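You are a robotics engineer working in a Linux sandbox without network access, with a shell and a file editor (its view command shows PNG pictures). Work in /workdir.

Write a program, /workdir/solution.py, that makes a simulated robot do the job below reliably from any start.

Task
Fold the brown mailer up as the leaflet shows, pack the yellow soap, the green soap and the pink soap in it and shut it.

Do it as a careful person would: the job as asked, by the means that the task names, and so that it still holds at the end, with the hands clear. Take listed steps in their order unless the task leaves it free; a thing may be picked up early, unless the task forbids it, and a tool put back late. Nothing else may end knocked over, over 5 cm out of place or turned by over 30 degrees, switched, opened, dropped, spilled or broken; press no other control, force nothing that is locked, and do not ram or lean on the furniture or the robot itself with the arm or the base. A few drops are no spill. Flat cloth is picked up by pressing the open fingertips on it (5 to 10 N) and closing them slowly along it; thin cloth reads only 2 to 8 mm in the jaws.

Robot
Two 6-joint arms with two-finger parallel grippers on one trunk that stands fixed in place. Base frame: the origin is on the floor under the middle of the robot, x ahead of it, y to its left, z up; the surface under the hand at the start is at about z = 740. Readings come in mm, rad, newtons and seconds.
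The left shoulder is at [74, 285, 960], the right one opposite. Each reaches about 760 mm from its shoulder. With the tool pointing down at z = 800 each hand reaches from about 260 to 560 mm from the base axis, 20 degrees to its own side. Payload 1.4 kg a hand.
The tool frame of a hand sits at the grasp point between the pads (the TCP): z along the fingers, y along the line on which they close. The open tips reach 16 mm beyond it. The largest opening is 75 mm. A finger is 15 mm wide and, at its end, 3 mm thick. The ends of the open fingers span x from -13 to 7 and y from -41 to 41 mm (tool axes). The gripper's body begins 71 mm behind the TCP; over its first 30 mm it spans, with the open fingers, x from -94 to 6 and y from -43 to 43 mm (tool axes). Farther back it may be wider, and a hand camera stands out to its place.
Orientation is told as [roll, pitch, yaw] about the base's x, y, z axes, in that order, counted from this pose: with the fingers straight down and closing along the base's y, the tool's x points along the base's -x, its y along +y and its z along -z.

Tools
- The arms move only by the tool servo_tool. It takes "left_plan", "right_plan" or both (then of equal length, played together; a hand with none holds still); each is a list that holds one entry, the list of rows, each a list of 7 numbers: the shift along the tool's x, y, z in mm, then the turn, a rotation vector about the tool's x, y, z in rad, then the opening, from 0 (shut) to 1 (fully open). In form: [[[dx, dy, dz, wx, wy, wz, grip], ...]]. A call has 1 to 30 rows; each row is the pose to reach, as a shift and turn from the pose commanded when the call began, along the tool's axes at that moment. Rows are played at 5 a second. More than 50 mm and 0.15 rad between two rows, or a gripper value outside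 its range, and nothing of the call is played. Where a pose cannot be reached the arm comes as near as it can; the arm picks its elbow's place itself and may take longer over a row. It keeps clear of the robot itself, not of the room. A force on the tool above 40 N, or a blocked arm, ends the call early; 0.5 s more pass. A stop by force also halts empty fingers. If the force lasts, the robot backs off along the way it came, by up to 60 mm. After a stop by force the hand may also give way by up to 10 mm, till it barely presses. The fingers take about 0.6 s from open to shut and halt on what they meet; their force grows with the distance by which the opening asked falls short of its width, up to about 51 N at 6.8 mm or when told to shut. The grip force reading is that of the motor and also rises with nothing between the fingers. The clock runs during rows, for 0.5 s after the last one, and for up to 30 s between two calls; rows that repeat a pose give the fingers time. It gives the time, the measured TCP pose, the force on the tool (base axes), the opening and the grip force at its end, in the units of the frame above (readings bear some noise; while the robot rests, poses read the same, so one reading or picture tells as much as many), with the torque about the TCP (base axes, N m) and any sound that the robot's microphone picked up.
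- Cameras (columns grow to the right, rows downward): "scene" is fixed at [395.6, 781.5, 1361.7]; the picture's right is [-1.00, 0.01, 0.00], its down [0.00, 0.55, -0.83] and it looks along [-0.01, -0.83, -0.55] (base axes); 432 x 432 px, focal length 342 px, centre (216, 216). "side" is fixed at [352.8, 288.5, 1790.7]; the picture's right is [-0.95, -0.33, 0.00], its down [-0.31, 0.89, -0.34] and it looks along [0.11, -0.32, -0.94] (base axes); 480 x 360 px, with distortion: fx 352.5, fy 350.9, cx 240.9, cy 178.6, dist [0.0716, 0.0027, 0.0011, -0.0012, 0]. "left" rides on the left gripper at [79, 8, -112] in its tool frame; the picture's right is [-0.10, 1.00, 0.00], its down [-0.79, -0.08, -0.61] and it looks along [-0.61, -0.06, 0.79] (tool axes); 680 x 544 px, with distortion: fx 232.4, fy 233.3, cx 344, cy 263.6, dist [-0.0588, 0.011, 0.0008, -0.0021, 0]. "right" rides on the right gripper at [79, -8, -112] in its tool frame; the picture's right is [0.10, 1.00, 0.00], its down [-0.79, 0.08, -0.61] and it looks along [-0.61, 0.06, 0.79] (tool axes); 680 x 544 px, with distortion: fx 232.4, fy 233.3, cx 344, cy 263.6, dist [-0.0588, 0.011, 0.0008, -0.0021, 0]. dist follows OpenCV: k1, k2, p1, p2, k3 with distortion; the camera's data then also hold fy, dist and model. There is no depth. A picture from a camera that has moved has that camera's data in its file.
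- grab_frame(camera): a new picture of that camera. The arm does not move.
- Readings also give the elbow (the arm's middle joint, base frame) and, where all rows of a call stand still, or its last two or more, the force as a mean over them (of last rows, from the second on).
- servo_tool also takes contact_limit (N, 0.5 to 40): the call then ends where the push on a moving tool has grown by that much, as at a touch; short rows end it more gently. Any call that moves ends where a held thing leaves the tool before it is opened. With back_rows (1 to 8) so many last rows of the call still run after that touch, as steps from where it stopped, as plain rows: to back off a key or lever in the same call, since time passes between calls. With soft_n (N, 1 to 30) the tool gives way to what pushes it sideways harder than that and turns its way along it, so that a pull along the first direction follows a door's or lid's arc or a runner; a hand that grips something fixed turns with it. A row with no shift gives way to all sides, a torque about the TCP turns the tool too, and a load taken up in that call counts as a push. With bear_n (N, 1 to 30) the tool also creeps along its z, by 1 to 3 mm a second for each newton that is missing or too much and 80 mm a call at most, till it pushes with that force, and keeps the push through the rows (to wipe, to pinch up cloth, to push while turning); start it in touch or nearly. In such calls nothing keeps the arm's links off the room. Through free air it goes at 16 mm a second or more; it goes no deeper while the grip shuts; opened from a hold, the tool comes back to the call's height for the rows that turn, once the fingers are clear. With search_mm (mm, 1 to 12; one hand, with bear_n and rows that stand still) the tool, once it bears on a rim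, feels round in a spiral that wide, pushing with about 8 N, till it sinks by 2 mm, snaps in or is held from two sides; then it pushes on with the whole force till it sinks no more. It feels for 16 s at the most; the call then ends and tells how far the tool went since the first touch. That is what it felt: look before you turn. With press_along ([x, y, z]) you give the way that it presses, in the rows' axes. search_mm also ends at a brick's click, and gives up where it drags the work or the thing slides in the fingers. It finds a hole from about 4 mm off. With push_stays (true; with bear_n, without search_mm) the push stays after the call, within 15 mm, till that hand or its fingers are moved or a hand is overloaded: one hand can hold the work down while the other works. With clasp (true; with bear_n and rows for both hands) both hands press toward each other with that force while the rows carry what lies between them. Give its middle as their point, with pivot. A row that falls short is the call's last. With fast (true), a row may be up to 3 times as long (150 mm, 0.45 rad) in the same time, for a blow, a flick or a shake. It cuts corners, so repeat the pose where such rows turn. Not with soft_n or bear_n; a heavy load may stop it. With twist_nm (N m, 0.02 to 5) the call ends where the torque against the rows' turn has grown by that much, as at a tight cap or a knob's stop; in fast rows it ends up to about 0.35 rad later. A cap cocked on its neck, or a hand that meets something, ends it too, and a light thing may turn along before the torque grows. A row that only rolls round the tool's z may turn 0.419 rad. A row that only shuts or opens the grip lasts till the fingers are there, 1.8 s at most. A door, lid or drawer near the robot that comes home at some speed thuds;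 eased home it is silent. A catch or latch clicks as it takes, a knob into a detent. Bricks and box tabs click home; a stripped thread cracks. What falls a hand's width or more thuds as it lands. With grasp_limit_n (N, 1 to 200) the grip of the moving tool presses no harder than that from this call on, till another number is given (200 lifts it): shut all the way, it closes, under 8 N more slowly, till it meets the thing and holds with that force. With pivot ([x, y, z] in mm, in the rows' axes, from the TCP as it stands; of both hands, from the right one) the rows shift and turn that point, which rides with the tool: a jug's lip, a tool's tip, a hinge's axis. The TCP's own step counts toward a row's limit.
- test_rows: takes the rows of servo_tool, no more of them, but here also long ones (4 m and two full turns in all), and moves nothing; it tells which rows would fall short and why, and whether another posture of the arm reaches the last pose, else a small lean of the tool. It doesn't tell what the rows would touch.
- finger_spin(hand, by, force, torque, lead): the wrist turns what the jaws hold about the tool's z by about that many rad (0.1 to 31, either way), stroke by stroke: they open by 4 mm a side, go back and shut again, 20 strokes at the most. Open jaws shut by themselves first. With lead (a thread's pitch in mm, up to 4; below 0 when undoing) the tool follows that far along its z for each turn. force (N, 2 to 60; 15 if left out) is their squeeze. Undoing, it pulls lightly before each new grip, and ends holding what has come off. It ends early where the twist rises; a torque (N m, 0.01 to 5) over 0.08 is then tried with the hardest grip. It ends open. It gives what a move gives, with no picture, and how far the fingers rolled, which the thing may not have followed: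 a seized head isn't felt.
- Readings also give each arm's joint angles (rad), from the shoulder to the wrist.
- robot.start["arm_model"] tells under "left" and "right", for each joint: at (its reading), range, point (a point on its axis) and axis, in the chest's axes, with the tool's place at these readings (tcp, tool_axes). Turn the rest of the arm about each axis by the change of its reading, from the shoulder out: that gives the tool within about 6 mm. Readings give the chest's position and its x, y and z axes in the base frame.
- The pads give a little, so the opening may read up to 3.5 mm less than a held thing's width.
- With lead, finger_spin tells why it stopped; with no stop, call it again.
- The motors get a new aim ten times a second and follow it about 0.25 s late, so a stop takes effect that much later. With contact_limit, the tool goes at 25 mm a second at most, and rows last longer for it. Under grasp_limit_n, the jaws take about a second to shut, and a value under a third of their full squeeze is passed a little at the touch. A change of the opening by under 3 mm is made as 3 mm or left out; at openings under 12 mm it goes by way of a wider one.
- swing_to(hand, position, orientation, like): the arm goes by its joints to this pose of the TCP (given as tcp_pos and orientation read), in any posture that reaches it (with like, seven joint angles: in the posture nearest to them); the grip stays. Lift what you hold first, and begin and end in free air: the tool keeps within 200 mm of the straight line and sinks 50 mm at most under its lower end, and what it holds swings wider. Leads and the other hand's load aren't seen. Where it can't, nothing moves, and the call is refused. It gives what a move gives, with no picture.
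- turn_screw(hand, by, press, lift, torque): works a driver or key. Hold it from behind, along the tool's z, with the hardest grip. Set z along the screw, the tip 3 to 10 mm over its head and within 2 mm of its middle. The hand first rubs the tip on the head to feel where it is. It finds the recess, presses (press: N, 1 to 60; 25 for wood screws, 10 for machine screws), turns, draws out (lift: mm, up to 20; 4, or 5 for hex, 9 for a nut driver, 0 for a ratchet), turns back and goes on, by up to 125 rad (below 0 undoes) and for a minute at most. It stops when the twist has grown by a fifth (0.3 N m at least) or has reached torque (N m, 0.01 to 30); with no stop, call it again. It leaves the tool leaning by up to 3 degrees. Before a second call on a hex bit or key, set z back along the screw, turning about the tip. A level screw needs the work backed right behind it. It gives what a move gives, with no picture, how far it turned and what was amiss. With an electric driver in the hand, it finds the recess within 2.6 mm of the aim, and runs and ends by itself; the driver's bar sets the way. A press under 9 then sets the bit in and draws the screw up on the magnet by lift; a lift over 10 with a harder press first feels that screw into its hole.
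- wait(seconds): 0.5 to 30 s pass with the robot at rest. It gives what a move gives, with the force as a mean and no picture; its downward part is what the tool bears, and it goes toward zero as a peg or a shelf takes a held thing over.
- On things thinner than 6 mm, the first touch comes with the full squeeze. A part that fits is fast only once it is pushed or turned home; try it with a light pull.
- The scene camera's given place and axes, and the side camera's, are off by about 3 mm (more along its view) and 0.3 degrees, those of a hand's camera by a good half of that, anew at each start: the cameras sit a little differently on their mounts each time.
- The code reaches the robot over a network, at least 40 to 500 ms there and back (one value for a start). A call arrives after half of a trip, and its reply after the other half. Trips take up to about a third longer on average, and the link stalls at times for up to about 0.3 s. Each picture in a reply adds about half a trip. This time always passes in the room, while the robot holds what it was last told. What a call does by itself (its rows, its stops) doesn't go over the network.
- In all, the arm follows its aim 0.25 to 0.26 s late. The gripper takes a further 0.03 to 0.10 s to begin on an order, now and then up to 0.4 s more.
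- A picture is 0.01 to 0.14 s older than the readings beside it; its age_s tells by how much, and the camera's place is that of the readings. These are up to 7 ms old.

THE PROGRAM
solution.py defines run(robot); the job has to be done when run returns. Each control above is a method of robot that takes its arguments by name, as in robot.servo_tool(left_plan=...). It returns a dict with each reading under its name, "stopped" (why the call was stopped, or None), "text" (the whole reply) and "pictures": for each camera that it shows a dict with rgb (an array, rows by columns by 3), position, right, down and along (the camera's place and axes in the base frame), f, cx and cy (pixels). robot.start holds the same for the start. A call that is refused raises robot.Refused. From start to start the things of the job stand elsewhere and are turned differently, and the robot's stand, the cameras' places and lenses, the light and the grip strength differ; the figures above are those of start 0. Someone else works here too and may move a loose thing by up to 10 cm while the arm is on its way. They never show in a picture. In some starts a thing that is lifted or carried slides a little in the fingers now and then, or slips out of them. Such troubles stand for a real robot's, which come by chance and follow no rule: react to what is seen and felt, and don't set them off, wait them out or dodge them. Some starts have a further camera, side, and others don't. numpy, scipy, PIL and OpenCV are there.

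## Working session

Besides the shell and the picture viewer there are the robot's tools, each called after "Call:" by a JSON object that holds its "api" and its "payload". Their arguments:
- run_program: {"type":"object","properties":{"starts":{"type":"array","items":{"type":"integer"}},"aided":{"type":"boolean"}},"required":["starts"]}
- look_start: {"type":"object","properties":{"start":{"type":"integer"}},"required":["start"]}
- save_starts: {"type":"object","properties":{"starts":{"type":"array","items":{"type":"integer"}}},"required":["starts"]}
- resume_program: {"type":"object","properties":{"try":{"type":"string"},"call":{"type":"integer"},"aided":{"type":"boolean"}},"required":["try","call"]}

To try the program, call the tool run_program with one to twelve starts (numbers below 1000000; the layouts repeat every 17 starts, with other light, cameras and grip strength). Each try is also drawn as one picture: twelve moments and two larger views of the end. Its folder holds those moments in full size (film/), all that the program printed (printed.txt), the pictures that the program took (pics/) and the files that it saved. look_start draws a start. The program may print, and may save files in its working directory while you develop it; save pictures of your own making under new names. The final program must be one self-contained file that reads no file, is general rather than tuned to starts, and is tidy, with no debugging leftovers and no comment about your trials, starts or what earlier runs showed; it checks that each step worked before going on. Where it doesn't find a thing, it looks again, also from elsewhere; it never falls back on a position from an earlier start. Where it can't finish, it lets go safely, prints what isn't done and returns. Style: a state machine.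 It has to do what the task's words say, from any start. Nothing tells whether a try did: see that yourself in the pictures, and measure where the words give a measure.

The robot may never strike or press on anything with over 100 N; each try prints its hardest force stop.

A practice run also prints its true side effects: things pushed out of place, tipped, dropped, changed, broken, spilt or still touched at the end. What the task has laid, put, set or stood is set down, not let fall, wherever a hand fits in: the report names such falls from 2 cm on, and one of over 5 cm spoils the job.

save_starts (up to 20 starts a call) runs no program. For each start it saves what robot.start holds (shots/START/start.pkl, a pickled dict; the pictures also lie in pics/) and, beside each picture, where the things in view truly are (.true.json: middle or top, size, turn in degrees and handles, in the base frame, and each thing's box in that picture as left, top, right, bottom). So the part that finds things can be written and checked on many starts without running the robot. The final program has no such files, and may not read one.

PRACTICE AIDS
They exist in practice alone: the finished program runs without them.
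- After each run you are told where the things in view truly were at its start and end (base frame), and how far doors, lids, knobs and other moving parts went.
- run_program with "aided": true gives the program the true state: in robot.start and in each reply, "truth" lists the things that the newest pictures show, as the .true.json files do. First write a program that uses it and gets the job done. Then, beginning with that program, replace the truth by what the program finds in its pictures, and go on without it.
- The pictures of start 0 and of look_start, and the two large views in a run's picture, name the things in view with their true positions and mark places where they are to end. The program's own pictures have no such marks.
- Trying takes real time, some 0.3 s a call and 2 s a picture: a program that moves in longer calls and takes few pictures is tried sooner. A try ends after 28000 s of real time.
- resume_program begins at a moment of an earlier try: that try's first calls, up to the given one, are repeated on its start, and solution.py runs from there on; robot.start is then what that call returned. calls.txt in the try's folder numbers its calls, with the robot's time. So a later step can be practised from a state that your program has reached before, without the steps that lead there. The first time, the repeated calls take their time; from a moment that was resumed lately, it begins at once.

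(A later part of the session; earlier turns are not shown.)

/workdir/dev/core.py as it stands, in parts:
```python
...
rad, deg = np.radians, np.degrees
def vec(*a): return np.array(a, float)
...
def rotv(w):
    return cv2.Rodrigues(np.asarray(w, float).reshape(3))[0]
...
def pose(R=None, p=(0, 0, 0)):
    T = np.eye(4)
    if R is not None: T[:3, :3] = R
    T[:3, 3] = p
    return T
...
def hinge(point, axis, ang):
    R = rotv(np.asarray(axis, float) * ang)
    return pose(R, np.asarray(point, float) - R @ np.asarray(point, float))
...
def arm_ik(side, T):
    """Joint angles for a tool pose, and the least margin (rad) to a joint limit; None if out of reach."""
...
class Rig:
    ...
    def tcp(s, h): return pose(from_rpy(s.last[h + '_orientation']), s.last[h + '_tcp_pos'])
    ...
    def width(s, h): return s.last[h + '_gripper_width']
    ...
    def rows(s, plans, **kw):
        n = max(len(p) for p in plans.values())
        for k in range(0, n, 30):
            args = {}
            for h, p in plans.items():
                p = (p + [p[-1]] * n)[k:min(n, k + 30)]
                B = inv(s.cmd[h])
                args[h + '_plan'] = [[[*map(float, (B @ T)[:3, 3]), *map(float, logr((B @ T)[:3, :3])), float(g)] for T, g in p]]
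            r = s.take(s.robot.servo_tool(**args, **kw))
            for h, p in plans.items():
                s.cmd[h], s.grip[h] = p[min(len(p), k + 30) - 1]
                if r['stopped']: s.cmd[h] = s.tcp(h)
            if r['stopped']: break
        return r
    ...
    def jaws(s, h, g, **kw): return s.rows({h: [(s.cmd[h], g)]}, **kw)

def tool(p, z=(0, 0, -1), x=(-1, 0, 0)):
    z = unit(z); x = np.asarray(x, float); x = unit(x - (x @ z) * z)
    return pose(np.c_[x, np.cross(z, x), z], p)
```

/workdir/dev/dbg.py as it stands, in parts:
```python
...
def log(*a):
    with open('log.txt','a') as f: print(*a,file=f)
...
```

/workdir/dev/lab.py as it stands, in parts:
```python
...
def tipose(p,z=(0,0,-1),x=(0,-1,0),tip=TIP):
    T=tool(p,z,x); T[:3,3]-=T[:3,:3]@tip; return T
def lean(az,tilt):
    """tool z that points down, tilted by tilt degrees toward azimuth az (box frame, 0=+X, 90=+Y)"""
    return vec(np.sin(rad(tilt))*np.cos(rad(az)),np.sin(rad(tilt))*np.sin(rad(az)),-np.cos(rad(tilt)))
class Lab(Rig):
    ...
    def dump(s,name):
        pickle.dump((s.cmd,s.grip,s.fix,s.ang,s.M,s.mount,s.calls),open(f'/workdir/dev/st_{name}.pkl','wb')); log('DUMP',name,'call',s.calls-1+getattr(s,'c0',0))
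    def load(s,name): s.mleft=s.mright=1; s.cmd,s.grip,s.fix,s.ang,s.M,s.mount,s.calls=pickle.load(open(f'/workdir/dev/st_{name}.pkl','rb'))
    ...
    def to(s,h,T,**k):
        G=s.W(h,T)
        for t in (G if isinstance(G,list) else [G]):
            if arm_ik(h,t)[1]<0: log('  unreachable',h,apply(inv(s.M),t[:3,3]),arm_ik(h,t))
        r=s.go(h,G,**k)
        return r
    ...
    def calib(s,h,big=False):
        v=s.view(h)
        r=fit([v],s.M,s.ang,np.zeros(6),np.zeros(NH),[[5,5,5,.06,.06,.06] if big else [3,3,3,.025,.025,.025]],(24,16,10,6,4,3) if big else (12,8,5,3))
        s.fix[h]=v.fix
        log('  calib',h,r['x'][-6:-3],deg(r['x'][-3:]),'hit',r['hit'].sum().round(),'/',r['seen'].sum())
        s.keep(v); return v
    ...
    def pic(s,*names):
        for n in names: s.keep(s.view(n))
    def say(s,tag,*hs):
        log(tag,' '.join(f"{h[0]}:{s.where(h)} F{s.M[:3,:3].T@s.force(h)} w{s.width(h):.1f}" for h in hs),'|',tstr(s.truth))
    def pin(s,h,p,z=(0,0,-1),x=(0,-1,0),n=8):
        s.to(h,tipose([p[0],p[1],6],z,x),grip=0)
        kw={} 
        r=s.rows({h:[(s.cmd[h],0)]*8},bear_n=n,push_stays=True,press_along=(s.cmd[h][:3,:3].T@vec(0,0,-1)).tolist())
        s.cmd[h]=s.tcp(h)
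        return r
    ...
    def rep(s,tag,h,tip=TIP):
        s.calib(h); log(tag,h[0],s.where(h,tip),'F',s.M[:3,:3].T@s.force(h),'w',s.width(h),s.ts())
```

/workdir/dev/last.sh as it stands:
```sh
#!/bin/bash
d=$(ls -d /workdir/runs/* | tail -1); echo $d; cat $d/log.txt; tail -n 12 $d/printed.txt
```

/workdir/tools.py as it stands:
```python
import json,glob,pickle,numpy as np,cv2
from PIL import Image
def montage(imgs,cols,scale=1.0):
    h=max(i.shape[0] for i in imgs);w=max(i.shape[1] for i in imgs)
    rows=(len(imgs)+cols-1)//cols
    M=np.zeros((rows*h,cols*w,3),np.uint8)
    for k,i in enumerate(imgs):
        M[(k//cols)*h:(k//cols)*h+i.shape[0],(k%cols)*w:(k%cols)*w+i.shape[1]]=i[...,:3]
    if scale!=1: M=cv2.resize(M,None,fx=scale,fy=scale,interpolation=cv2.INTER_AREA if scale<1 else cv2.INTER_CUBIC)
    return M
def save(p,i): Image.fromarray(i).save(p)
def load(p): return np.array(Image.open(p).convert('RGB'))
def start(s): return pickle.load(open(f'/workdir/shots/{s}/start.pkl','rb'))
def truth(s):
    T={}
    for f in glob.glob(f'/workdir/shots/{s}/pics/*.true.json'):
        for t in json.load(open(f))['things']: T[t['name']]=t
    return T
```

```bash
cd /workdir; python3 -c "
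from tools import *
import sys
s=start(0)
print(s.keys())
print(s['text'][:200])
ims=[cv2.resize(start(k)['pictures']['scene']['rgb'],None,fx=1,fy=1) for k in (0,1,2,3,4,5)]
save('tmp/m.png',montage(ims,3))
for k in range(17):
    T=truth(k)
    m=T['brown mailer']
    print(k,m['centre'][:2],m['yaw'],[(T[n]['centre'][:2],T[n]['yaw']) for n in ('yellow soap','green soap','pink soap') if n in T])
"; cat runs/008_start0/log.txt | tail -30
```

```text
dict_keys(['stopped', 'text', 'time_s', 'left_tcp_pos', 'left_orientation', 'left_wrist_force', 'left_ft_torque', 'left_gripper_width', 'left_grip_force', 'left_joint angles', 'left_elbow', 'right_tcp_pos', 'right_orientation', 'right_wrist_force', 'right_ft_torque', 'right_gripper_width', 'right_grip_force', 'right_joint angles', 'right_elbow', 'chest position', 'chest axes', 'pictures', 'arm_model'])
time_s: 0.0
left_tcp_pos: [273.3, 30.6, 985.0]
left_orientation: [0.0, -0.011, -0.009]
left_wrist_force: [-0.5, 0.1, -0.4]
left_ft_torque: [-0.01, -0.04, 0.03]
left_gripper_width: 74.9
left_grip_force
0 [371.0, -9.0] -105.0 [([337.0, 270.0], -115.0), ([333.0, -352.0], -125.0), ([510.0, -338.0], -106.0)]
1 [419.0, 148.0] -117.0 [([396.0, 376.0], -61.0), ([367.0, -260.0], -99.0), ([479.0, -274.0], -76.0)]
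2 [351.0, 33.0] -31.0 [([360.0, 331.0], -57.0), ([288.0, -320.0], -102.0), ([408.0, -302.0], -82.0)]
3 [288.0, -18.0] -116.0 [([309.0, 285.0], -110.0), ([285.0, -373.0], -63.0), ([374.0, -386.0], -96.0)]
4 [277.0, -58.0] -83.0 [([287.0, 269.0], -57.0), ([298.0, -376.0], -102.0), ([384.0, -331.0], -85.0)]
5 [263.0, -22.0] -121.0 [([278.0, 307.0], -88.0), ([280.0, -385.0], -86.0), ([427.0, -366.0], -97.0)]
6 [323.0, 9.0] -113.0 [([280.0, 376.0], -111.0), ([330.0, -333.0], -97.0), ([418.0, -302.0], -96.0)]
7 [463.0, 63.0] -137.0 [([442.0, 397.0], -126.0), ([432.0, -247.0], -78.0), ([572.0, -284.0], -69.0)]
8 [333.0, 6.0] -102.0 [([281.0, 279.0], -118.0), ([352.0, -381.0], -89.0), ([444.0, -380.0], -90.0)]
9 [350.0, 106.0] -87.0 [([371.0, 388.0], -77.0), ([365.0, -268.0], -56.0), ([486.0, -237.0], -101.0)]
10 [354.0, 63.0] -87.0 [([370.0, 353.0], -60.0), ([343.0, -305.0], -105.0), ([484.0, -317.0], -124.0)]
11 [416.0, 53.0] -83.0 [([408.0, 406.0], -82.0), ([389.0, -246.0], -68.0), ([575.0, -272.0], -53.0)]
12 [425.0, 59.0] -103.0 [([376.0, 366.0], -65.0), ([355.0, -225.0], -97.0), ([457.0, -294.0], -70.0)]
13 [349.0, -48.0] -104.0 [([343.0, 339.0], -55.0), ([291.0, -331.0], -73.0), ([447.0, -318.0], -84.0)]
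14 [309.0, 85.0] -119.0 [([285.0, 348.0], -89.0), ([315.0, -334.0], -58.0), ([459.0, -285.0], -89.0)]
15 [445.0, 104.0] -92.0 [([416.0, 378.0], -80.0), ([445.0, -236.0], -109.0), ([555.0, -274.0], -88.0)]
16 [359.0, -43.0] -123.0 [([337.0, 229.0], -89.0), ([363.0, -437.0], -65.0), ([514.0, -383.0], -60.0)]
  mount left [  75.5    6.6 -109.6] 0.84
  calib left [ 0.5  1.6 -0.7] [-0.3  0.2 -3.2] hit 282.0 / 336.0
  mount right [  81.9   -7.1 -114.7] 0.7
  calib right [-0.2 -1.7  1.9] [-1.4 -0.  -1.2] hit 220.0 / 238.0
  calib left [1.5 0.6 2.9] [-0.2 -0.2  0. ] hit 286.0 / 333.0
pin l:[-21.8  -0.    1.8] F[ 0.2  0.  15.7] w0.0 | box [371.0, -9.0, 741.0] yaw -105.0 tilt 0 front=0 back=0 fearL=0 bearL=0 outerL=0 topL=-0 fearR=0 bearR=0 outerR=0 topR=-0 innerR=-0
  calib right [-0.5  0.6 -2.9] [0.4 1.3 0.4] hit 293.0 / 350.0
  calib right [ 1.  -1.2  0.3] [ 0.2  0.1 -0.3] hit 275.0 / 355.0
down [238.3 -28.    1. ] [ 7.8  0.2 13. ] box [371.0, -9.0, 741.0] yaw -105.0 tilt 0 front=0 back=0 fearL=0 bearL=0 outerL=0 topL=-0 fearR=0 bearR=0 outerR=0 topR=-0 innerR=-0
DUMP a call 14
  calib right [ 2.5 -1.  -0.1] [-0.1 -0.1  0.5] hit 281.0 / 332.0
in [230.6 -28.3   1. ] [10.3 -0.  13.3] box [372.0, -6.0, 741.0] yaw -105.0 tilt 0 front=0 back=0 fearL=0 bearL=0 outerL=0 topL=-0 fearR=0 bearR=0 outerR=0 topR=0 innerR=0
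  calib right [-3.4  1.4 -0.8] [-0.   0.1 -0.7] hit 280.0 / 329.0
2 [230.4 -27.7   0.8] [ 6.3  1.2 -0.3] box [372.0, -5.0, 741.0] yaw -106.0 tilt 0 front=0 back=0 fearL=0 bearL=0 outerL=0 topL=-0 fearR=0 bearR=0 outerR=0 topR=0 innerR=0
  calib right [-0.5  0.2  0.3] [ 0.  0. -0.] hit 278.0 / 326.0
4 [226.6 -26.1   6.5] [ 0.5  2.2 -2.1] box [372.0, -5.0, 741.0] yaw -106.0 tilt 0 front=0 back=0 fearL=0 bearL=0 outerL=0 topL=-0 fearR=0 bearR=0 outerR=-0 topR=0 innerR=0
  calib right [-0.1  0.2 -0. ] [-0.  -0.1  0.1] hit 279.0 / 332.0
6 [226.2 -24.2  10.9] [ 0.2 -0.7 -2. ] box [372.0, -5.0, 741.0] yaw -106.0 tilt 0 front=0 back=-0 fearL=0 bearL=0 outerL=0 topL=-0 fearR=0 bearR=0 outerR=-0 topR=0 innerR=0
  calib right [-0.3 -0.1 -0.1] [-0.   0.1 -0.1] hit 291.0 / 342.0
10 [225.4 -23.8  19.5] [ 0.8 -0.5 -2.3] box [372.0, -5.0, 741.0] yaw -106.0 tilt 0 front=0 back=-0 fearL=0 bearL=0 outerL=0 topL=-0 fearR=0 bearR=0 outerR=-0 topR=0 innerR=0
  calib right [-0.3 -0.1  0. ] [-0. -0. -0.] hit 306.0 / 358.0
15 [222.1 -23.6  30.4] [ 0.3 -0.  -2.1] box [372.0, -5.0, 741.0] yaw -106.0 tilt 0 front=0 back=0 fearL=0 bearL=0 outerL=0 topL=-0 fearR=0 bearR=0 outerR=-0 topR=0 innerR=0
  calib right [-0.4 -0.2  0.2] [ 0.  0. -0.] hit 325.0 / 397.0
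22 [217.5 -23.9  45.7] [-0.7  0.5 -3.3] box [372.0, -5.0, 741.0] yaw -106.0 tilt 0 front=0 back=0 fearL=0 bearL=0 outerL=0 topL=-0 fearR=0 bearR=0 outerR=-0 topR=0 innerR=0
  calib right [-0.5 -0.1  0.1] [-0.  -0.1 -0.1] hit 332.0 / 401.0
30 [208.7 -24.4  62.1] [ 0.2  1.2 -1.8] box [372.0, -5.0, 741.0] yaw -106.0 tilt 0 front=0 back=0 fearL=0 bearL=0 outerL=0 topL=-0 fearR=0 bearR=0 outerR=-0 topR=0 innerR=0
  calib right [0.3 0.2 0.1] [-0.  -0.   0.2] hit 353.0 / 415.0
off [230.4 -22.7  59.3] [-0.7 -1.2  1.4] box [372.0, -5.0, 741.0] yaw -106.0 tilt 0 front=0 back=0 fearL=0 bearL=0 outerL=0 topL=-0 fearR=0 bearR=0 outerR=-0 topR=0 innerR=0
```

View /workdir/tmp/m.png

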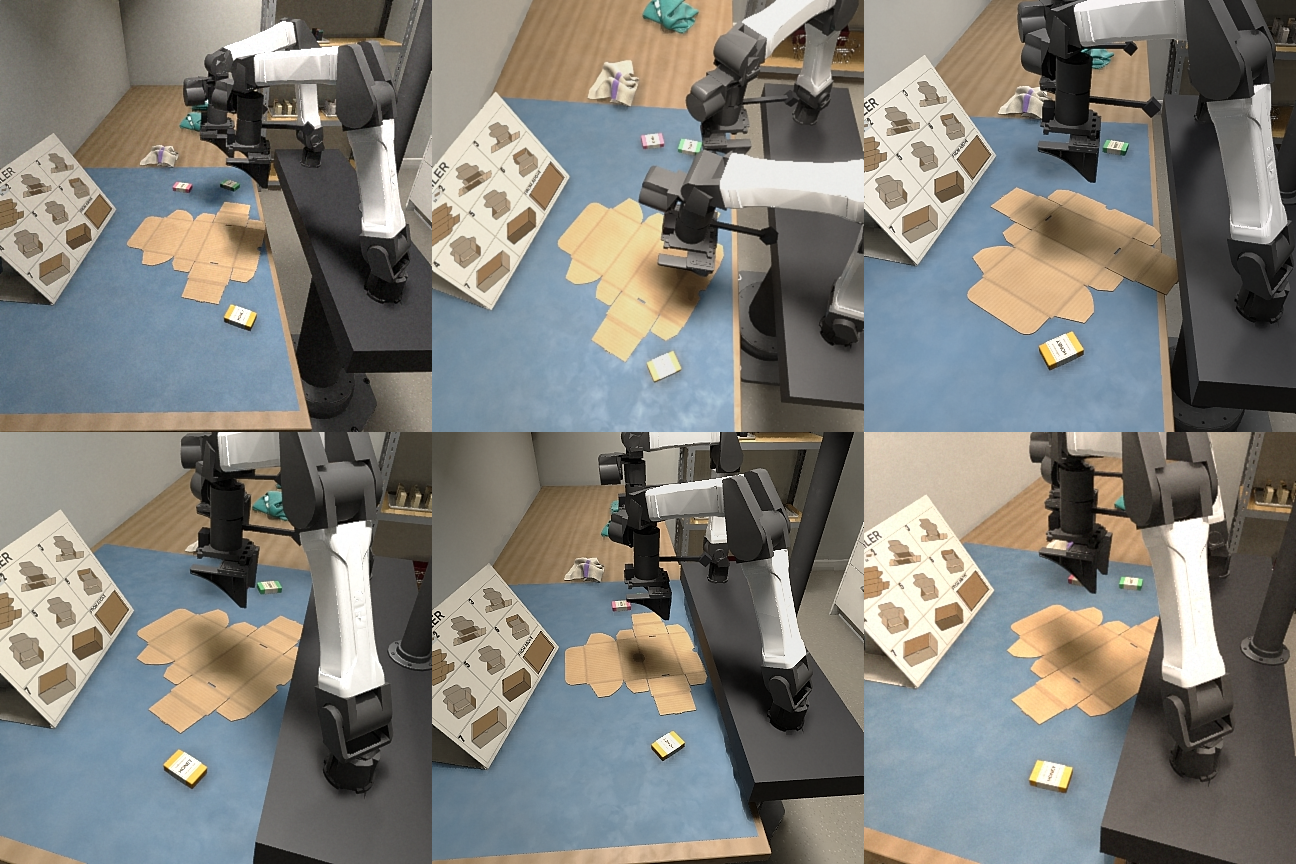

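```bash
cd /workdir; cat runs/009_start0/log.txt | tail -30; cat runs/010_start0/log.txt | tail -30; python3 - <<'E'
import re
s=open('dev/core.py').read()
s=s.replace("""                if r['stopped']: s.cmd[h] = s.tcp(h)
""","""                if r['stopped'] or h + ' hand out of reach' in r['text']: s.cmd[h] = s.tcp(h)
""")
open('dev/core.py','w').write(s)
E
cat > dev/exp.py <<'E'
from lab import *
def run(robot):
    g=Lab(robot)
    XL=(-1,-1,0); XR=(1,0,0)
    g.to('left',tipose([0,150,110],x=XL)); g.calib('left',True)
    g.to('right',tipose([45,-122,110],x=XR)); g.calib('right',True)
    g.to('left',tipose([30,170,30],x=XL),grip=0); g.calib('left')
    g.pin('left',(30,170),x=XL,n=20); g.say('pin','left')
    w=30; tip=vec(1.5,0,18)
    z=lean(90,10)
    T=tool([0,0,0],z,XR); sgn=-np.sign(T[1,1]); tip=vec(1.5,sgn*w/2,18)
    P=lambda y,h,zz=z: tipose([45,y,h],zz,XR,tip)
    g.to('right',P(-120,15),grip=w/75); g.rep('above','right',tip)
    g.to('right',P(-120,-4),step=8); g.rep('down','right',tip)
    g.dump('a')
    def arc(a,r): return P(-51.5-r*np.cos(rad(a)),r*np.sin(rad(a))-2.5)
    g.to('right',[arc(0,54)],step=4); g.rep('in','right',tip)
    for a0,a1 in ((3,12),(15,24),(27,36),(39,48)):
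        g.to('right',[arc(a,54) for a in range(a0,a1+1,3)],step=4); g.rep(f'arc{a1}','right',tip)
    g.dump('b')
    for y in (-75,-65,-55):
        g.to('right',P(y,40),step=4); g.rep(f'y{y}','right',tip)
    g.pic('scene')
E
```

```text
1 [231.  -27.9   0.9] [ 1.8 -1.1  1.9] L [-21.7   0.1   2.4] box [371.0, -9.0, 741.0] yaw -105.0 tilt 0 front back fearL bearL outerL topL fearR bearR outerR topR innerR
  calib right [-0.6  0.2 -0.4] [ 0.  0. -0.] hit 295.0 / 343.0
2 [230.7 -27.1   1.2] [ 3.   0.2 -2.7] L [-21.7   0.1   2.4] box [371.0, -9.0, 741.0] yaw -105.0 tilt 0 front back fearL bearL outerL topL fearR bearR outerR topR innerR
  calib right [0.2 0.5 0.7] [0.  0.  0.1] hit 285.0 / 341.0
3 [227.2 -25.8   5.2] [ 0.7  1.5 -2.5] L [-21.7   0.1   2.4] box [371.0, -9.0, 741.0] yaw -105.0 tilt 0 front back fearL bearL outerL topL fearR bearR outerR topR innerR
  calib right [-0.3  0.3 -0.6] [-0. -0.  0.] hit 296.0 / 343.0
5 [226.  -23.3   9. ] [ 0.3  2.5 -3.2] L [-21.7   0.1   2.4] box [371.0, -9.0, 741.0] yaw -105.0 tilt 0 front back fearL bearL outerL topL fearR bearR outerR topR innerR
  calib right [ 0.6 -0.4  0.8] [-0.  -0.4 -0.1] hit 258.0 / 301.0
  calib right [ 0.3 -0.1  0.2] [-0.1  0.  -0.1] hit 239.0 / 282.0
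down [237.  -26.7  -0.2] [ 2.3 -1.8  8.8] L [-21.6   0.1   2.4] box [371.0, -9.0, 741.0] yaw -105.0 tilt 0 front back fearL bearL outerL topL fearR bearR outerR topR innerR
  calib right [ 0.1 -1.1  0.2] [-0.1 -0.3  0. ] hit 225.0 / 260.0
in [237.  -26.8  -0.3] [ 6.  -0.3 12.5] L [-21.7   0.1   2.4] box [371.0, -9.0, 741.0] yaw -105.0 tilt 0 front back fearL bearL outerL topL fearR bearR outerR topR innerR
  calib right [-0.4  0.4 -0.6] [ 0.1  0.1 -0.1] hit 212.0 / 248.0
1 [230.7 -26.6   0.6] [ 4.3 -2.   0.2] L [-21.7   0.    2.4] box [371.0, -9.0, 741.0] yaw -105.0 tilt 0 front back fearL bearL outerL topL fearR bearR outerR topR innerR
  calib right [-0.1 -0.4  0. ] [-0.   0.1  0. ] hit 214.0 / 251.0
2 [230.8 -26.6   1.9] [ 1.9  1.1 -2.7] L [-21.7   0.    2.4] box [371.0, -9.0, 741.0] yaw -105.0 tilt 0 front back fearL bearL outerL topL fearR bearR outerR topR innerR
  calib right [-0.2  0.5 -0.2] [-0.  -0.   0.1] hit 216.0 / 255.0
3 [230.7 -26.5   4.5] [ 1.1  1.  -2.6] L [-21.7   0.    2.4] box [371.0, -9.0, 741.0] yaw -105.0 tilt 0 front back fearL bearL outerL topL fearR bearR outerR=1 topR innerR
  calib right [-0.2  0.3  0.3] [-0.1  0.1  0.1] hit 214.0 / 263.0
5 [230.6 -26.4   8.9] [ 1.1 -0.6 -3. ] L [-21.7   0.    2.4] box [371.0, -9.0, 741.0] yaw -105.0 tilt 0 front back fearL bearL outerL topL fearR bearR outerR=3 topR=1 innerR=1
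  calib right [-0.1 -0.4 -0. ] [ 0.  -0.2 -0.1] hit 236.0 / 284.0
10 [224.9 -23.3  20. ] [ 0.5  0.5 -2.3] L [-21.7   0.    2.4] box [371.0, -9.0, 741.0] yaw -105.0 tilt 0 front back fearL bearL outerL topL fearR bearR outerR topR=1 innerR=1
  calib right [-0.2 -0.4  0.2] [ 0.  0. -0.] hit 251.0 / 298.0
15 [222.5 -23.5  31. ] [-0.1  1.2 -2.4] L [-21.7   0.    2.4] box [371.0, -9.0, 741.0] yaw -105.0 tilt 0 front back fearL bearL outerL topL fearR bearR outerR topR=1 innerR=1
  calib right [-0.1 -0.  -0.1] [ 0.  0. -0.] hit 266.0 / 313.0
22 [217.  -23.2  45.1] [ 0.5  0.6 -2.4] L [-21.7   0.    2.4] box [371.0, -9.0, 741.0] yaw -105.0 tilt 0 front back fearL bearL outerL topL fearR bearR outerR topR=1 innerR=1
  calib right [-0.4 -0.1  0.2] [-0.  -0.1 -0. ] hit 263.0 / 309.0
30 [209.  -23.9  61.7] [ 0.3  1.  -1.3] L [-21.7   0.    2.4] box [371.0, -9.0, 741.0] yaw -105.0 tilt 0 front back fearL bearL outerL topL fearR bearR outerR topR=1 innerR=1
  calib right [ 0.3  1.  -0. ] [-0.   0.1  0.2] hit 267.0 / 312.0
off [230.  -25.5  59.1] [-1.7  2.9 -1.2] L [-21.5  -0.1   2.4] box [371.0, -9.0, 741.0] yaw -105.0 tilt 0 front back fearL bearL outerL topL fearR bearR outerR topR=1 innerR=1
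  calib right [-0.5 -0.5  1.1] [-0.4 -1.  -0.3] hit 237.0 / 277.0
  calib right [ 0.1 -0.3  0.5] [-0.1 -0.1  0. ] hit 213.0 / 256.0
down [236.3 -28.1  -1.1] [ 1.5 -2.6  7.3] L [-21.9   0.1   1.2] box [371.0, -9.0, 741.0] yaw -105.0 tilt 0
  calib right [ 0.2 -0.6 -0.4] [-0.3 -0.2  0.1] hit 199.0 / 237.0
in [235.9 -27.9  -1.5] [ 6.7 -0.5  7.9] L [-21.9   0.1   1.2] box [371.0, -9.0, 741.0] yaw -105.0 tilt 0
  calib right [-0.5 -0.6 -0.4] [ 0.1  0.3 -0. ] hit 175.0 / 226.0
(2, 5, 10) [228.9 -27.1  17.7] [ 3.6  0.2 -2.9] L [-21.9   0.1   1.3] box [371.0, -9.0, 741.0] yaw -105.0 tilt 0 outerR=4 topR=4 innerR=4
  calib right [-0.4 -0.7  0.3] [-0.  -0.1 -0. ] hit 182.0 / 248.0
(15, 20) [222.8 -27.1  38.7] [ 3.5  1.2 -2. ] L [-21.9  -0.    1.3] box [371.0, -9.0, 741.0] yaw -105.0 tilt 0 outerR=8 topR=10 innerR=9
  calib right [-0.7  0.4  0.6] [ 0.1 -0.1 -0.1] hit 266.0 / 332.0
(30, 40) [190.9 -23.8  75.8] [ 0.5  0.7 -2.2] L [-21.9  -0.    1.3] box [371.0, -9.0, 741.0] yaw -105.0 tilt 0 outerR=1 topR=-1 innerR=-1
  calib right [-0.4 -0.4  0.9] [ 0.2 -0.2  0.1] hit 295.0 / 364.0
(50, 60) [157.8 -24.  104.3] [ 2.4 -1.1 -1.6] L [-21.9  -0.    1.3] box [371.0, -9.0, 741.0] yaw -105.0 tilt 0 outerR=1 topR=-1 innerR=-1
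DUMP b call 30
  calib right [ 1.   0.4 -1.2] [0.  0.3 0.1] hit 285.0 / 342.0
off [239.8 -22.1 108.1] [-1.1  2.9 -0.4] L [-21.8  -0.    1.3] box [371.0, -9.0, 741.0] yaw -105.0 tilt 0 outerR=1 topR=-1 innerR=-1
  calib right [ 0.1  0.  -0.2] [-0. -0. -0.] hit 266.0 / 341.0
off [239.8 -22.3 107.9] [-1.2  2.5 -0.6] L [-21.8  -0.1   1.3] box [371.0, -9.0, 741.0] yaw -105.0 tilt 0 outerR=1 topR=-1 innerR=-1
```

Call:
{"api": "run_program", "payload": {"starts": [0], "aided": true}}

```text
start 0: the program crashed; ended at 11 s after 14 calls; force stops 0; side effects: none; picture: runs/013_start0/film.png
truly, at the start (base frame, mm): brown mailer middle [371.0, -9.0, 741.0], turned -105.0 degrees; yellow soap middle [337.0, 270.0, 748.0], turned -115.0 degrees; brown mailer inside top [375.0, -10.0, 743.0], turned -105.0 degrees; green soap middle [333.0, -352.0, 748.0], turned -125.0 degrees; pink soap middle [510.0, -338.0, 748.0], turned -106.0 degrees; brown mailer right inner wall middle [320.0, -201.0, 741.0], turned to -0.0 degrees (shut 90.0, open 0.0); brown mailer right wall top middle [329.0, -168.0, 741.0], turned to -0.0 degrees (shut 90.0, open 0.0); brown mailer right outer wall middle [338.0, -134.0, 741.0], turned to -0.0 degrees (shut 90.0, open 0.0); brown mailer right back ear middle [420.0, -143.0, 741.0], turned to 0.0 degrees (shut 90.0, open 0.0); brown mailer front wall middle [291.0, 12.0, 741.0], turned to 0.0 degrees (shut 90.0, open 0.0); brown mailer right front ear middle [262.0, -102.0, 741.0], turned to -0.0 degrees (shut 90.0, open 0.0); brown mailer left front ear middle [322.0, 126.0, 741.0], turned to -0.0 degrees (shut 90.0, open 0.0); brown mailer right lid wing middle [502.0, -157.0, 741.0], turned to 0.0 degrees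 (shut 90.0, open 0.0); brown mailer left outer wall middle [404.0, 117.0, 741.0], turned to -0.0 degrees (shut 90.0, open 0.0); brown mailer back wall middle [452.0, -30.0, 741.0], turned to -0.0 degrees (shut 90.0, open 0.0); brown mailer left wall top middle [413.0, 151.0, 741.0], turned to -0.0 degrees (shut 90.0, open 0.0)
truly, at the end (base frame, mm): brown mailer middle [371.0, -9.0, 741.0], turned -105.0 degrees; yellow soap middle [337.0, 270.0, 748.0], turned -115.0 degrees; brown mailer inside top [375.0, -10.0, 743.0], turned -105.0 degrees; green soap middle [333.0, -352.0, 748.0], turned -125.0 degrees; pink soap middle [510.0, -338.0, 748.0], turned -106.0 degrees; brown mailer back wall middle [452.0, -30.0, 741.0], turned to -0.0 degrees (shut 90.0, open 0.0); brown mailer front wall middle [291.0, 12.0, 741.0], turned to 0.0 degrees (shut 90.0, open 0.0); brown mailer left outer wall middle [404.0, 117.0, 741.0], turned to -0.0 degrees (shut 90.0, open 0.0); brown mailer left back ear middle [480.0, 84.0, 741.0], turned to 0.0 degrees (shut 90.0, open 0.0); brown mailer right wall top middle [329.0, -168.0, 741.0], turned to -0.0 degrees (shut 90.0, open 0.0); brown mailer right outer wall middle [338.0, -134.0, 741.0], turned to -0.0 degrees (shut 90.0, open 0.0); brown mailer right inner wall middle [320.0, -201.0, 741.0], turned to -0.0 degrees (shut 90.0, open 0.0); brown mailer right back ear middle [420.0, -143.0, 741.0], turned to 0.0 degrees (shut 90.0, open 0.0); brown mailer left front ear middle [322.0, 126.0, 741.0], turned to -0.0 degrees (shut 90.0, open 0.0); brown mailer lid middle [530.0, -51.0, 741.0], turned to -0.0 degrees (shut 90.0, open 0.0); brown mailer right front ear middle [262.0, -102.0, 741.0], turned to -0.0 degrees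 (shut 90.0, open 0.0)
truly, parts that move: brown mailer right inner wall turns from 90 (shut) to 0 (open) degrees: -0 at the start, -0 to -0 on the way, -0 at the end; brown mailer right wall top turns from 90 (shut) to 0 (open) degrees: -0 at the start, -0 to -0 on the way, -0 at the end; brown mailer right outer wall turns from 90 (shut) to 0 (open) degrees: -0 at the start, -0 to -0 on the way, -0 at the end; brown mailer right back ear turns from 90 (shut) to 0 (open) degrees: 0 at the start, 0 to 0 on the way, 0 at the end; brown mailer front wall turns from 90 (shut) to 0 (open) degrees: 0 at the start, 0 to 0 on the way, 0 at the end; brown mailer right front ear turns from 90 (shut) to 0 (open) degrees: -0 at the start, -0 to -0 on the way, -0 at the end; brown mailer left front ear turns from 90 (shut) to 0 (open) degrees: -0 at the start, -0 to -0 on the way, -0 at the end; brown mailer right lid wing turns from 90 (shut) to 0 (open) degrees: 0 at the start, 0 to 0 on the way, 0 at the end
Traceback (most recent call last):
  File "solution.py", line 3, in run
    def run(robot): exp.run(robot)
                    ~~~~~~~^^^^^^^
  File "/workdir/dev/exp.py", line 17, in run
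    g.to('right',[arc(0,54)],step=4); g.rep('in','right',tip)
    ~~~~^^^^^^^^^^^^^^^^^^^^^^^^^^^^
  File "/workdir/dev/lab.py", line 30, in to
    r=s.go(h,G,**k)
  File "/workdir/dev/core.py", line 153, in go
    return s.rows({h: s.path(h, goals, grip, step, turn, hold)}, **kw)
           ~~~~~~^^^^^^^^^^^^^^^^^^^^^^^^^^^^^^^^^^^^^^^^^^^^^^^^^^^^^
  File "/workdir/dev/core.py", line 137, in rows
    r = s.take(s.robot.servo_tool(**args, **kw))
               ~~~~~~~~~~~~~~~~~~^^^^^^^^^^^^^^
Refused: row 1 steps farther than a row can; nothing moved
```

```bash
cd /workdir/dev; ./last.sh | grep -v calib
```

```text
/workdir/runs/013_start0
  unreachable left [  1.1 151.1 128. ] (None, -1.0)
   > left hand out of reach, approached as far as the arm can: row 5 (row 5: joint 4 at its end (1 is at the shoulder); short by 28.0 mm and 0.105 rad)
  mount left [  75.5    6.7 -109.6] 0.91
   > right hand out of reach, approached as far as the arm can: row 4 (row 4: the arm would meet the other arm; short by 19.0 mm and 0.105 rad)
  mount right [  82.1   -7.2 -115.1] 0.92
  unreachable left [ 20.9 173.9  47.8] (None, -1.0)
   > left hand out of reach, approached as far as the arm can: row 1 (row 1: joint 4 at its end (1 is at the shoulder); short by 10.0 mm and 0.017 rad)
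  unreachable left [ 21.6 173.4  23.8] (None, -1.0)
   > left hand out of reach, approached as far as the arm can: row 1 (row 1: joint 4 at its end (1 is at the shoulder); short by 17.0 mm and 0.035 rad)
   > left hand out of reach, approached as far as the arm can: row 3 (row 3: the arm would meet the robot's body; short by 0.0 mm and 0.0 rad)
pin l:[ -7.2  13.8 136.3] F[1.7 2.7 0.5] w0.0 | box [371.0, -9.0, 741.0] yaw -105.0 tilt 0 front=0 back=-0 lid=-0 fearL=-0 bearL=0 outerL=-0 fearR=-0 bearR=0 outerR=-0 topR=-0 innerR=-0
   > right hand out of reach, approached as far as the arm can: row 1 (row 1: the arm would meet the other arm; short by 27.0 mm and 0.122 rad)
   > stops so far: 1
   > stopped in row 2 (left hand): the arm was blocked (forearm on the other arm); the commanded pose is now the measured one
above r [147.9 -31.2 172.4] F [ 0.5 -0.6 -0.3] w 30.2 box [371.0, -9.0, 741.0] yaw -105.0 tilt 0
   > right hand out of reach, approached as far as the arm can: row 1 (row 1: the arm would meet the other arm; short by 8.0 mm and 0.035 rad)
   > stops so far: 1
down r [148.4 -32.  172.6] F [ 0.2 -0.1  0.7] w 30.2 box [371.0, -9.0, 741.0] yaw -105.0 tilt 0
DUMP a call 12
   > right hand out of reach, approached as far as the arm can: row 1 (row 1: the arm would meet the other arm; short by 4.0 mm and 0.017 rad)
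   > stops so far: 1
  File "/workdir/dev/core.py", line 153, in go
    return s.rows({h: s.path(h, goals, grip, step, turn, hold)}, **kw)
           ~~~~~~^^^^^^^^^^^^^^^^^^^^^^^^^^^^^^^^^^^^^^^^^^^^^^^^^^^^^
  File "/workdir/dev/core.py", line 137, in rows
    r = s.take(s.robot.servo_tool(**args, **kw))
               ~~~~~~~~~~~~~~~~~~^^^^^^^^^^^^^^
    return self._answer()
           ~~~~~~~~~~~~^^
Refused: row 1 steps farther than a row can; nothing moved
```

```bash
cd /workdir; cat >> dev/lab.py <<'E'
    def park(s,h):
        sg=1 if h=='left' else -1
        s.go(h,tool([300,330*sg,960],x=(-1,0,0)),step=45)
M0=pose(rotv(EZ*rad(-105+90)),(371,-9,741.5))
E
sed -n 1,200p dev/dbg.py | grep -n "pose(rotv"; cat > dev/t3.py <<'E'
from lab import *
import json
M=pose(rotv(EZ*rad(-105)),(371,-9,741.5))
for a in range(0,70,10):
    T=M@tipose([45,-44,1.5],lean(-90,a),(1,0,0),vec(1.5,37,18))
    q,m=arm_ik('right',T); print(a,T[:3,1],deg(q),deg(m))
E
cd dev; python3 t3.py
```

```text
15:    T=None if m is None else pose(rotv(EZ*rad(m['yaw'])),m['centre'][:2]+[741.5 if m["centre"][2]<743 else m["centre"][2]])
0 [-1.   0.3  0. ] [ 43.9  46.8  90.5  42.7  90.  -31.1] 45.259299723874015
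10 [-1.   0.3  0.2] [ 40.4  52.7  81.7  51.4  81.8 -35. ] 36.58083567324604
20 [-0.9  0.2  0.3] [ 37.4  60.1  70.9  61.5  74.3 -39.3] 26.489683624731892
30 [-0.8  0.2  0.5] [ 34.9  69.5  57.3  73.6  67.5 -44.2] 14.365758244180016
40 [-0.7  0.2  0.6] [ 32.8  82.8  36.6  90.   61.5 -49.8] -2.013460502028299AttributeError: 'NoneType' object has no attribute 'degrees'

The above exception was the direct cause of the following exception:

Traceback (most recent call last):
  File "/workdir/dev/t3.py", line 6, in <module>
    q,m=arm_ik('right',T); print(a,T[:3,1],deg(q),deg(m))
                                           ~~~^^^
TypeError: loop of ufunc does not support argument 0 of type NoneType which has no callable degrees method
```

```bash
cd /workdir/dev; sed -i 's/rad(-105+90)/rad(-105)/' lab.py; cat > t3.py <<'E'
from lab import *
for b in (0,15,25,35):
  for a in range(0,70,10):
    T0=tipose([45,-44,1.5],lean(180,b),(1,0,0),vec(5,-37,18))
    T=M0@hinge((0,-44,1.5),-EX,rad(a))@T0
    q,m=arm_ik('right',T); print(b,a,T[:3,1],None if q is None else deg(q),deg(m))
E
python3 t3.py
cat > exp.py <<'E'
from lab import *
def run(robot):
    g=Lab(robot)
    g.park('left')
    XR=(1,0,0); z=lean(180,20)
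    g.to('right',tipose([45,-80,110],z,XR)); g.calib('right',True)
    A=vec(5.5,-37,17)
    P=lambda a,h=0,y=-45: hinge((0,y,1.5),-EX,rad(a))@tipose([45,y,1.5+h],z,XR,A)
    g.to('right',P(-2.5,12)); g.rep('above','right',A)
    g.to('right',P(-2.5,-7),step=6); g.rep('down','right',A)
    g.dump('a')
    g.jaws('right',0.7,grasp_limit_n=5); g.rep('pinch','right',A)
    for a in (5,15,25,35,45):
        A[1]=-g.width('right')/2
        g.to('right',pose(None,(0,0,-7))@P(a,0),turn=0.05); g.rep(f'a{a}','right',A)
    g.dump('b')
    g.jaws('right',1); g.rep('open','right',A)
    g.to('right',pose(None,(0,-15,60))@P(30,0)); g.rep('off','right',A)
    g.pic('scene')
E
```

```text
0 0 [-1.   0.3  0. ] [ 53.5  41.5 100.5  37.9  90.  -21.5] 50.01575724478243
0 10 [-1.   0.3  0.2] [ 49.2  44.4  94.2  45.8  81.  -26.1] 42.14086385275436
0 20 [-0.9  0.2  0.3] [ 45.2  49.   86.2  55.1  72.7 -31.4] 32.893307394484964
0 30 [-0.8  0.2  0.5] [ 41.6  55.5  76.2  66.   65.3 -37.3] 21.972997975992758
0 40 [-0.7  0.2  0.6] [ 38.4  64.   63.4  79.1  58.9 -44.1] 8.86236413004487
0 50 [-0.6  0.2  0.8] [ 35.8  75.8  45.5  95.7  53.6 -51.8] -7.7934266782018335
0 60 [-0.5  0.1  0.9] None -57.29577951308232
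15 0 [-1.   0.3 -0. ] [ 50.5  30.7 119.1  16.5  83.8 -23.8] 55.680390656589445
15 10 [-1.   0.3  0.2] [ 45.7  33.4 112.7  25.3  74.2 -26.8] 62.03059630482533
15 20 [-0.9  0.2  0.3] [ 41.2  38.  105.   35.1  65.3 -30.7] 52.87390504726103
15 30 [-0.8  0.2  0.5] [ 37.3  44.2  95.8  46.2  57.3 -35.5] 41.74025399456952
15 40 [-0.7  0.2  0.6] [ 34.   52.2  84.7  59.1  50.3 -41.4] 28.833677042841448
15 50 [-0.6  0.2  0.8] [ 31.2  62.   71.3  74.4  44.5 -48.6] 13.5903069414996
15 60 [-0.5  0.1  0.9] [ 29.   74.5  53.6  93.   39.9 -57.2] -5.037210254949921
25 0 [-1.   0.3 -0. ] [ 48.   25.6 130.2   1.6  78.9 -24.8] 44.55449540794394
25 10 [-1.   0.3  0.2] [ 42.9  28.  123.9  10.9  69.  -26.6] 50.83752357156547
25 20 [-0.9  0.2  0.3] [ 38.4  32.3 116.4  21.   59.9 -29.4] 57.93320740968504
25 30 [-0.8  0.2  0.5] [ 34.4  38.3 107.6  32.2  51.7 -33.2] 49.74347647129183
25 40 [-0.7  0.2  0.6] [ 31.   45.8  97.4  45.1  44.6 -38.2] 42.545367403705534
25 50 [-0.6  0.2  0.8] [ 28.2  55.   85.2  60.1  38.4 -44.9] 27.82674010504494
25 60 [-0.5  0.1  0.9] [ 26.   66.2  70.5  78.1  33.5 -53.5] 9.831311889075213
35 0 [-1.   0.3 -0. ] [ 45.1  23.1 140.3 -14.6  73.4 -25.2] 34.44137674941195
35 10 [-1.   0.3  0.2] [ 40.   24.8 134.3  -4.7  63.5 -25.7] 40.49508477934213
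35 20 [-0.9  0.2  0.3] [ 35.4  28.4 127.1   5.6  54.4 -27.1] 47.640469951908656
35 30 [-0.8  0.2  0.5] [ 31.5  33.8 118.9  16.7  46.2 -29.6] 44.20378276291279
35 40 [-0.7  0.2  0.6] [ 28.1  40.6 109.4  29.2  38.9 -33.4] 36.86482332777751
35 50 [-0.6  0.2  0.8] [ 25.4  49.   98.5  43.9  32.5 -39.1] 30.47459489956122
35 60 [-0.5  0.1  0.9] [ 23.3  59.1  85.5  61.6  27.1 -47.2] 25.139850459919884
```

Call:
{"api": "run_program", "payload": {"starts": [0], "aided": true}}

```text
start 0: the program ran to its end; ended at 27 s after 24 calls; force stops 0; side effects: none; picture: runs/014_start0/film.png
truly, at the start (base frame, mm): brown mailer middle [371.0, -9.0, 741.0], turned -105.0 degrees; yellow soap middle [337.0, 270.0, 748.0], turned -115.0 degrees; brown mailer inside top [375.0, -10.0, 743.0], turned -105.0 degrees; green soap middle [333.0, -352.0, 748.0], turned -125.0 degrees; pink soap middle [510.0, -338.0, 748.0], turned -106.0 degrees; brown mailer right inner wall middle [320.0, -201.0, 741.0], turned to -0.0 degrees (shut 90.0, open 0.0); brown mailer right wall top middle [329.0, -168.0, 741.0], turned to -0.0 degrees (shut 90.0, open 0.0); brown mailer right outer wall middle [338.0, -134.0, 741.0], turned to -0.0 degrees (shut 90.0, open 0.0); brown mailer right back ear middle [420.0, -143.0, 741.0], turned to 0.0 degrees (shut 90.0, open 0.0); brown mailer front wall middle [291.0, 12.0, 741.0], turned to 0.0 degrees (shut 90.0, open 0.0); brown mailer right front ear middle [262.0, -102.0, 741.0], turned to -0.0 degrees (shut 90.0, open 0.0); brown mailer left front ear middle [322.0, 126.0, 741.0], turned to -0.0 degrees (shut 90.0, open 0.0); brown mailer right lid wing middle [502.0, -157.0, 741.0], turned to 0.0 degrees (shut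 90.0, open 0.0); brown mailer left outer wall middle [404.0, 117.0, 741.0], turned to -0.0 degrees (shut 90.0, open 0.0); brown mailer back wall middle [452.0, -30.0, 741.0], turned to -0.0 degrees (shut 90.0, open 0.0); brown mailer left wall top middle [413.0, 151.0, 741.0], turned to -0.0 degrees (shut 90.0, open 0.0)
truly, at the end (base frame, mm): brown mailer middle [366.0, -6.0, 742.0], turned -103.0 degrees; yellow soap middle [337.0, 270.0, 748.0], turned -115.0 degrees; brown mailer inside top [369.0, -7.0, 743.0], turned -103.0 degrees; green soap middle [333.0, -352.0, 748.0], turned -125.0 degrees; pink soap middle [510.0, -338.0, 748.0], turned -106.0 degrees; brown mailer front wall middle [285.0, 13.0, 742.0], turned to 0.0 degrees (shut 90.0, open 0.0); brown mailer right front ear middle [259.0, -102.0, 742.0], turned to 0.0 degrees (shut 90.0, open 0.0); brown mailer right outer wall middle [336.0, -133.0, 742.0], turned to 0.0 degrees (shut 90.0, open 0.0); brown mailer right wall top middle [328.0, -167.0, 742.0], turned to -0.0 degrees (shut 90.0, open 0.0); brown mailer left front ear middle [313.0, 127.0, 742.0], turned to 0.0 degrees (shut 90.0, open 0.0); brown mailer back wall middle [447.0, -25.0, 741.0], turned to 0.0 degrees (shut 90.0, open 0.0); brown mailer right inner wall middle [320.0, -200.0, 742.0], turned to -0.0 degrees (shut 90.0, open 0.0); brown mailer right back ear middle [418.0, -139.0, 742.0], turned to 0.0 degrees (shut 90.0, open 0.0); brown mailer left outer wall middle [395.0, 120.0, 742.0], turned to 0.0 degrees (shut 90.0, open 0.0); brown mailer left wall top middle [403.0, 154.0, 742.0], turned to 0.0 degrees (shut 90.0, open 0.0); brown mailer left back ear middle [472.0, 90.0, 742.0], turned to 0.1 degrees (shut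 90.0, open 0.0)
truly, parts that move: brown mailer right inner wall turns from 90 (shut) to 0 (open) degrees: -0 at the start, -0 to -0 on the way, -0 at the end; brown mailer right wall top turns from 90 (shut) to 0 (open) degrees: -0 at the start, -0 to -0 on the way, -0 at the end; brown mailer right outer wall turns from 90 (shut) to 0 (open) degrees: -0 at the start, -0 to -0 on the way, 0 at the end; brown mailer right back ear turns from 90 (shut) to 0 (open) degrees: 0 at the start, 0 to 0 on the way, 0 at the end; brown mailer front wall turns from 90 (shut) to 0 (open) degrees: 0 at the start, 0 to 0 on the way, 0 at the end; brown mailer right front ear turns from 90 (shut) to 0 (open) degrees: -0 at the start, -0 to -0 on the way, 0 at the end; brown mailer left front ear turns from 90 (shut) to 0 (open) degrees: -0 at the start, -0 to -0 on the way, 0 at the end; brown mailer right lid wing turns from 90 (shut) to 0 (open) degrees: 0 at the start, 0 to 0 on the way, 0 at the end
```

```bash
cd /workdir/dev; ./last.sh
```

```text
/workdir/runs/014_start0
  mount right [  81.8   -7.2 -114.5] 0.89
  calib right [ 0.8 -3.5  1.1] [-1.2 -0.5 -1.1] hit 346.0 / 391.0
  calib right [ 0.   1.8 -0.5] [ 0.1  0.  -0.4] hit 221.0 / 257.0
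above r [ 49.7 -50.3  13.1] F [0.1 0.9 1.6] w 74.9 box [371.0, -9.0, 741.0] yaw -105.0 tilt 0
  calib right [-1.9  0.6  1.4] [-0.1  0.   0.2] hit 203.0 / 239.0
down r [ 47.9 -49.1   1.9] F [ 3.4 -2.4 26.9] w 74.6 box [371.0, -9.0, 741.0] yaw -105.0 tilt 0
DUMP a call 7
  calib right [ 0.2 -0.1  0.2] [ 0.  -0.   0.1] hit 202.0 / 237.0
pinch r [ 47.8 -48.3   1.9] F [ 6.3 -4.5 26.7] w 72.5 box [371.0, -9.0, 742.0] yaw -105.0 tilt 0
  calib right [ 0.7  0.5 -0.1] [-0.3  0.1  0.1] hit 184.0 / 220.0
a5 r [ 47.9 -41.7   1.4] F [ 5.4 -2.9 23. ] w 57.8 box [371.0, -8.0, 742.0] yaw -105.0 tilt 0
  calib right [ 0.5 -1.5  0.2] [-0.2  0.2 -0.1] hit 169.0 / 215.0
a15 r [ 47.9 -45.7   1.8] F [ 4.3 -0.2 21.7] w 50.9 box [370.0, -8.0, 741.0] yaw -105.0 tilt 0
  calib right [ 0.2 -0.  -0.1] [-0.2  0.2  0.3] hit 180.0 / 225.0
a25 r [ 47.7 -48.6   3.4] F [ 4.1  0.6 18.3] w 50.9 box [370.0, -8.0, 742.0] yaw -105.0 tilt 0
  calib right [ 0.4  0.  -0.3] [-0.1  0.1  0.2] hit 187.0 / 226.0
a35 r [ 47.7 -48.2   3.8] F [ 4.7  2.7 16.6] w 50.9 box [370.0, -8.0, 742.0] yaw -105.0 tilt 0
  calib right [-0.   0.4 -0.3] [0.1 0.2 0.6] hit 173.0 / 214.0
a45 r [ 47.5 -47.7   4.1] F [ 2.6  2.3 11.3] w 51.1 box [369.0, -7.0, 741.0] yaw -105.0 tilt 0
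DUMP b call 19
  calib right [ 0.3 -0.1  0.8] [ 0.   0.2 -0.1] hit 176.0 / 213.0
open r [ 47.  -54.8  12.6] F [ 2.2  2.6 14. ] w 74.2 box [369.0, -7.0, 741.0] yaw -105.0 tilt 0
  calib right [-1.  -1.6 -3.3] [-0.4 -0.6 -0.4] hit 191.0 / 232.0
off r [ 45.2 -63.   58. ] F [-2.3  2.1 -1. ] w 74.9 box [366.0, -6.0, 742.0] yaw -103.0 tilt 0
```

```bash
cd /workdir/dev; cat > exp.py <<'E'
from lab import *
def run(robot):
    g=Lab(robot); g.load('a')
    XR=(1,0,0); z=lean(180,20)
    A=vec(5.5,-37,17)
    P=lambda a,h=0,y=-45: hinge((0,y,1.5),-EX,rad(a))@tipose([45,y,1.5+h],z,XR,A)
    g.jaws('right',69/75); g.rep('pinch','right',A); log(g.last['right_grip_force'])
    g.jaws('right',66/75); g.rep('pinch','right',A); log(g.last['right_grip_force'])
    for a in (5,15,25,35,45):
        A[1]=-g.width('right')/2
        g.to('right',pose(None,(0,0,-5))@P(a,0,-47),turn=0.05); g.rep(f'a{a}','right',A); log(g.last['right_grip_force'])
    g.dump('b')
    g.jaws('right',1); g.rep('open','right',A)
    g.to('right',pose(None,(0,-15,60))@P(30,0)); g.rep('off','right',A)
    g.pic('scene')
E
```

```text
(no output)
```

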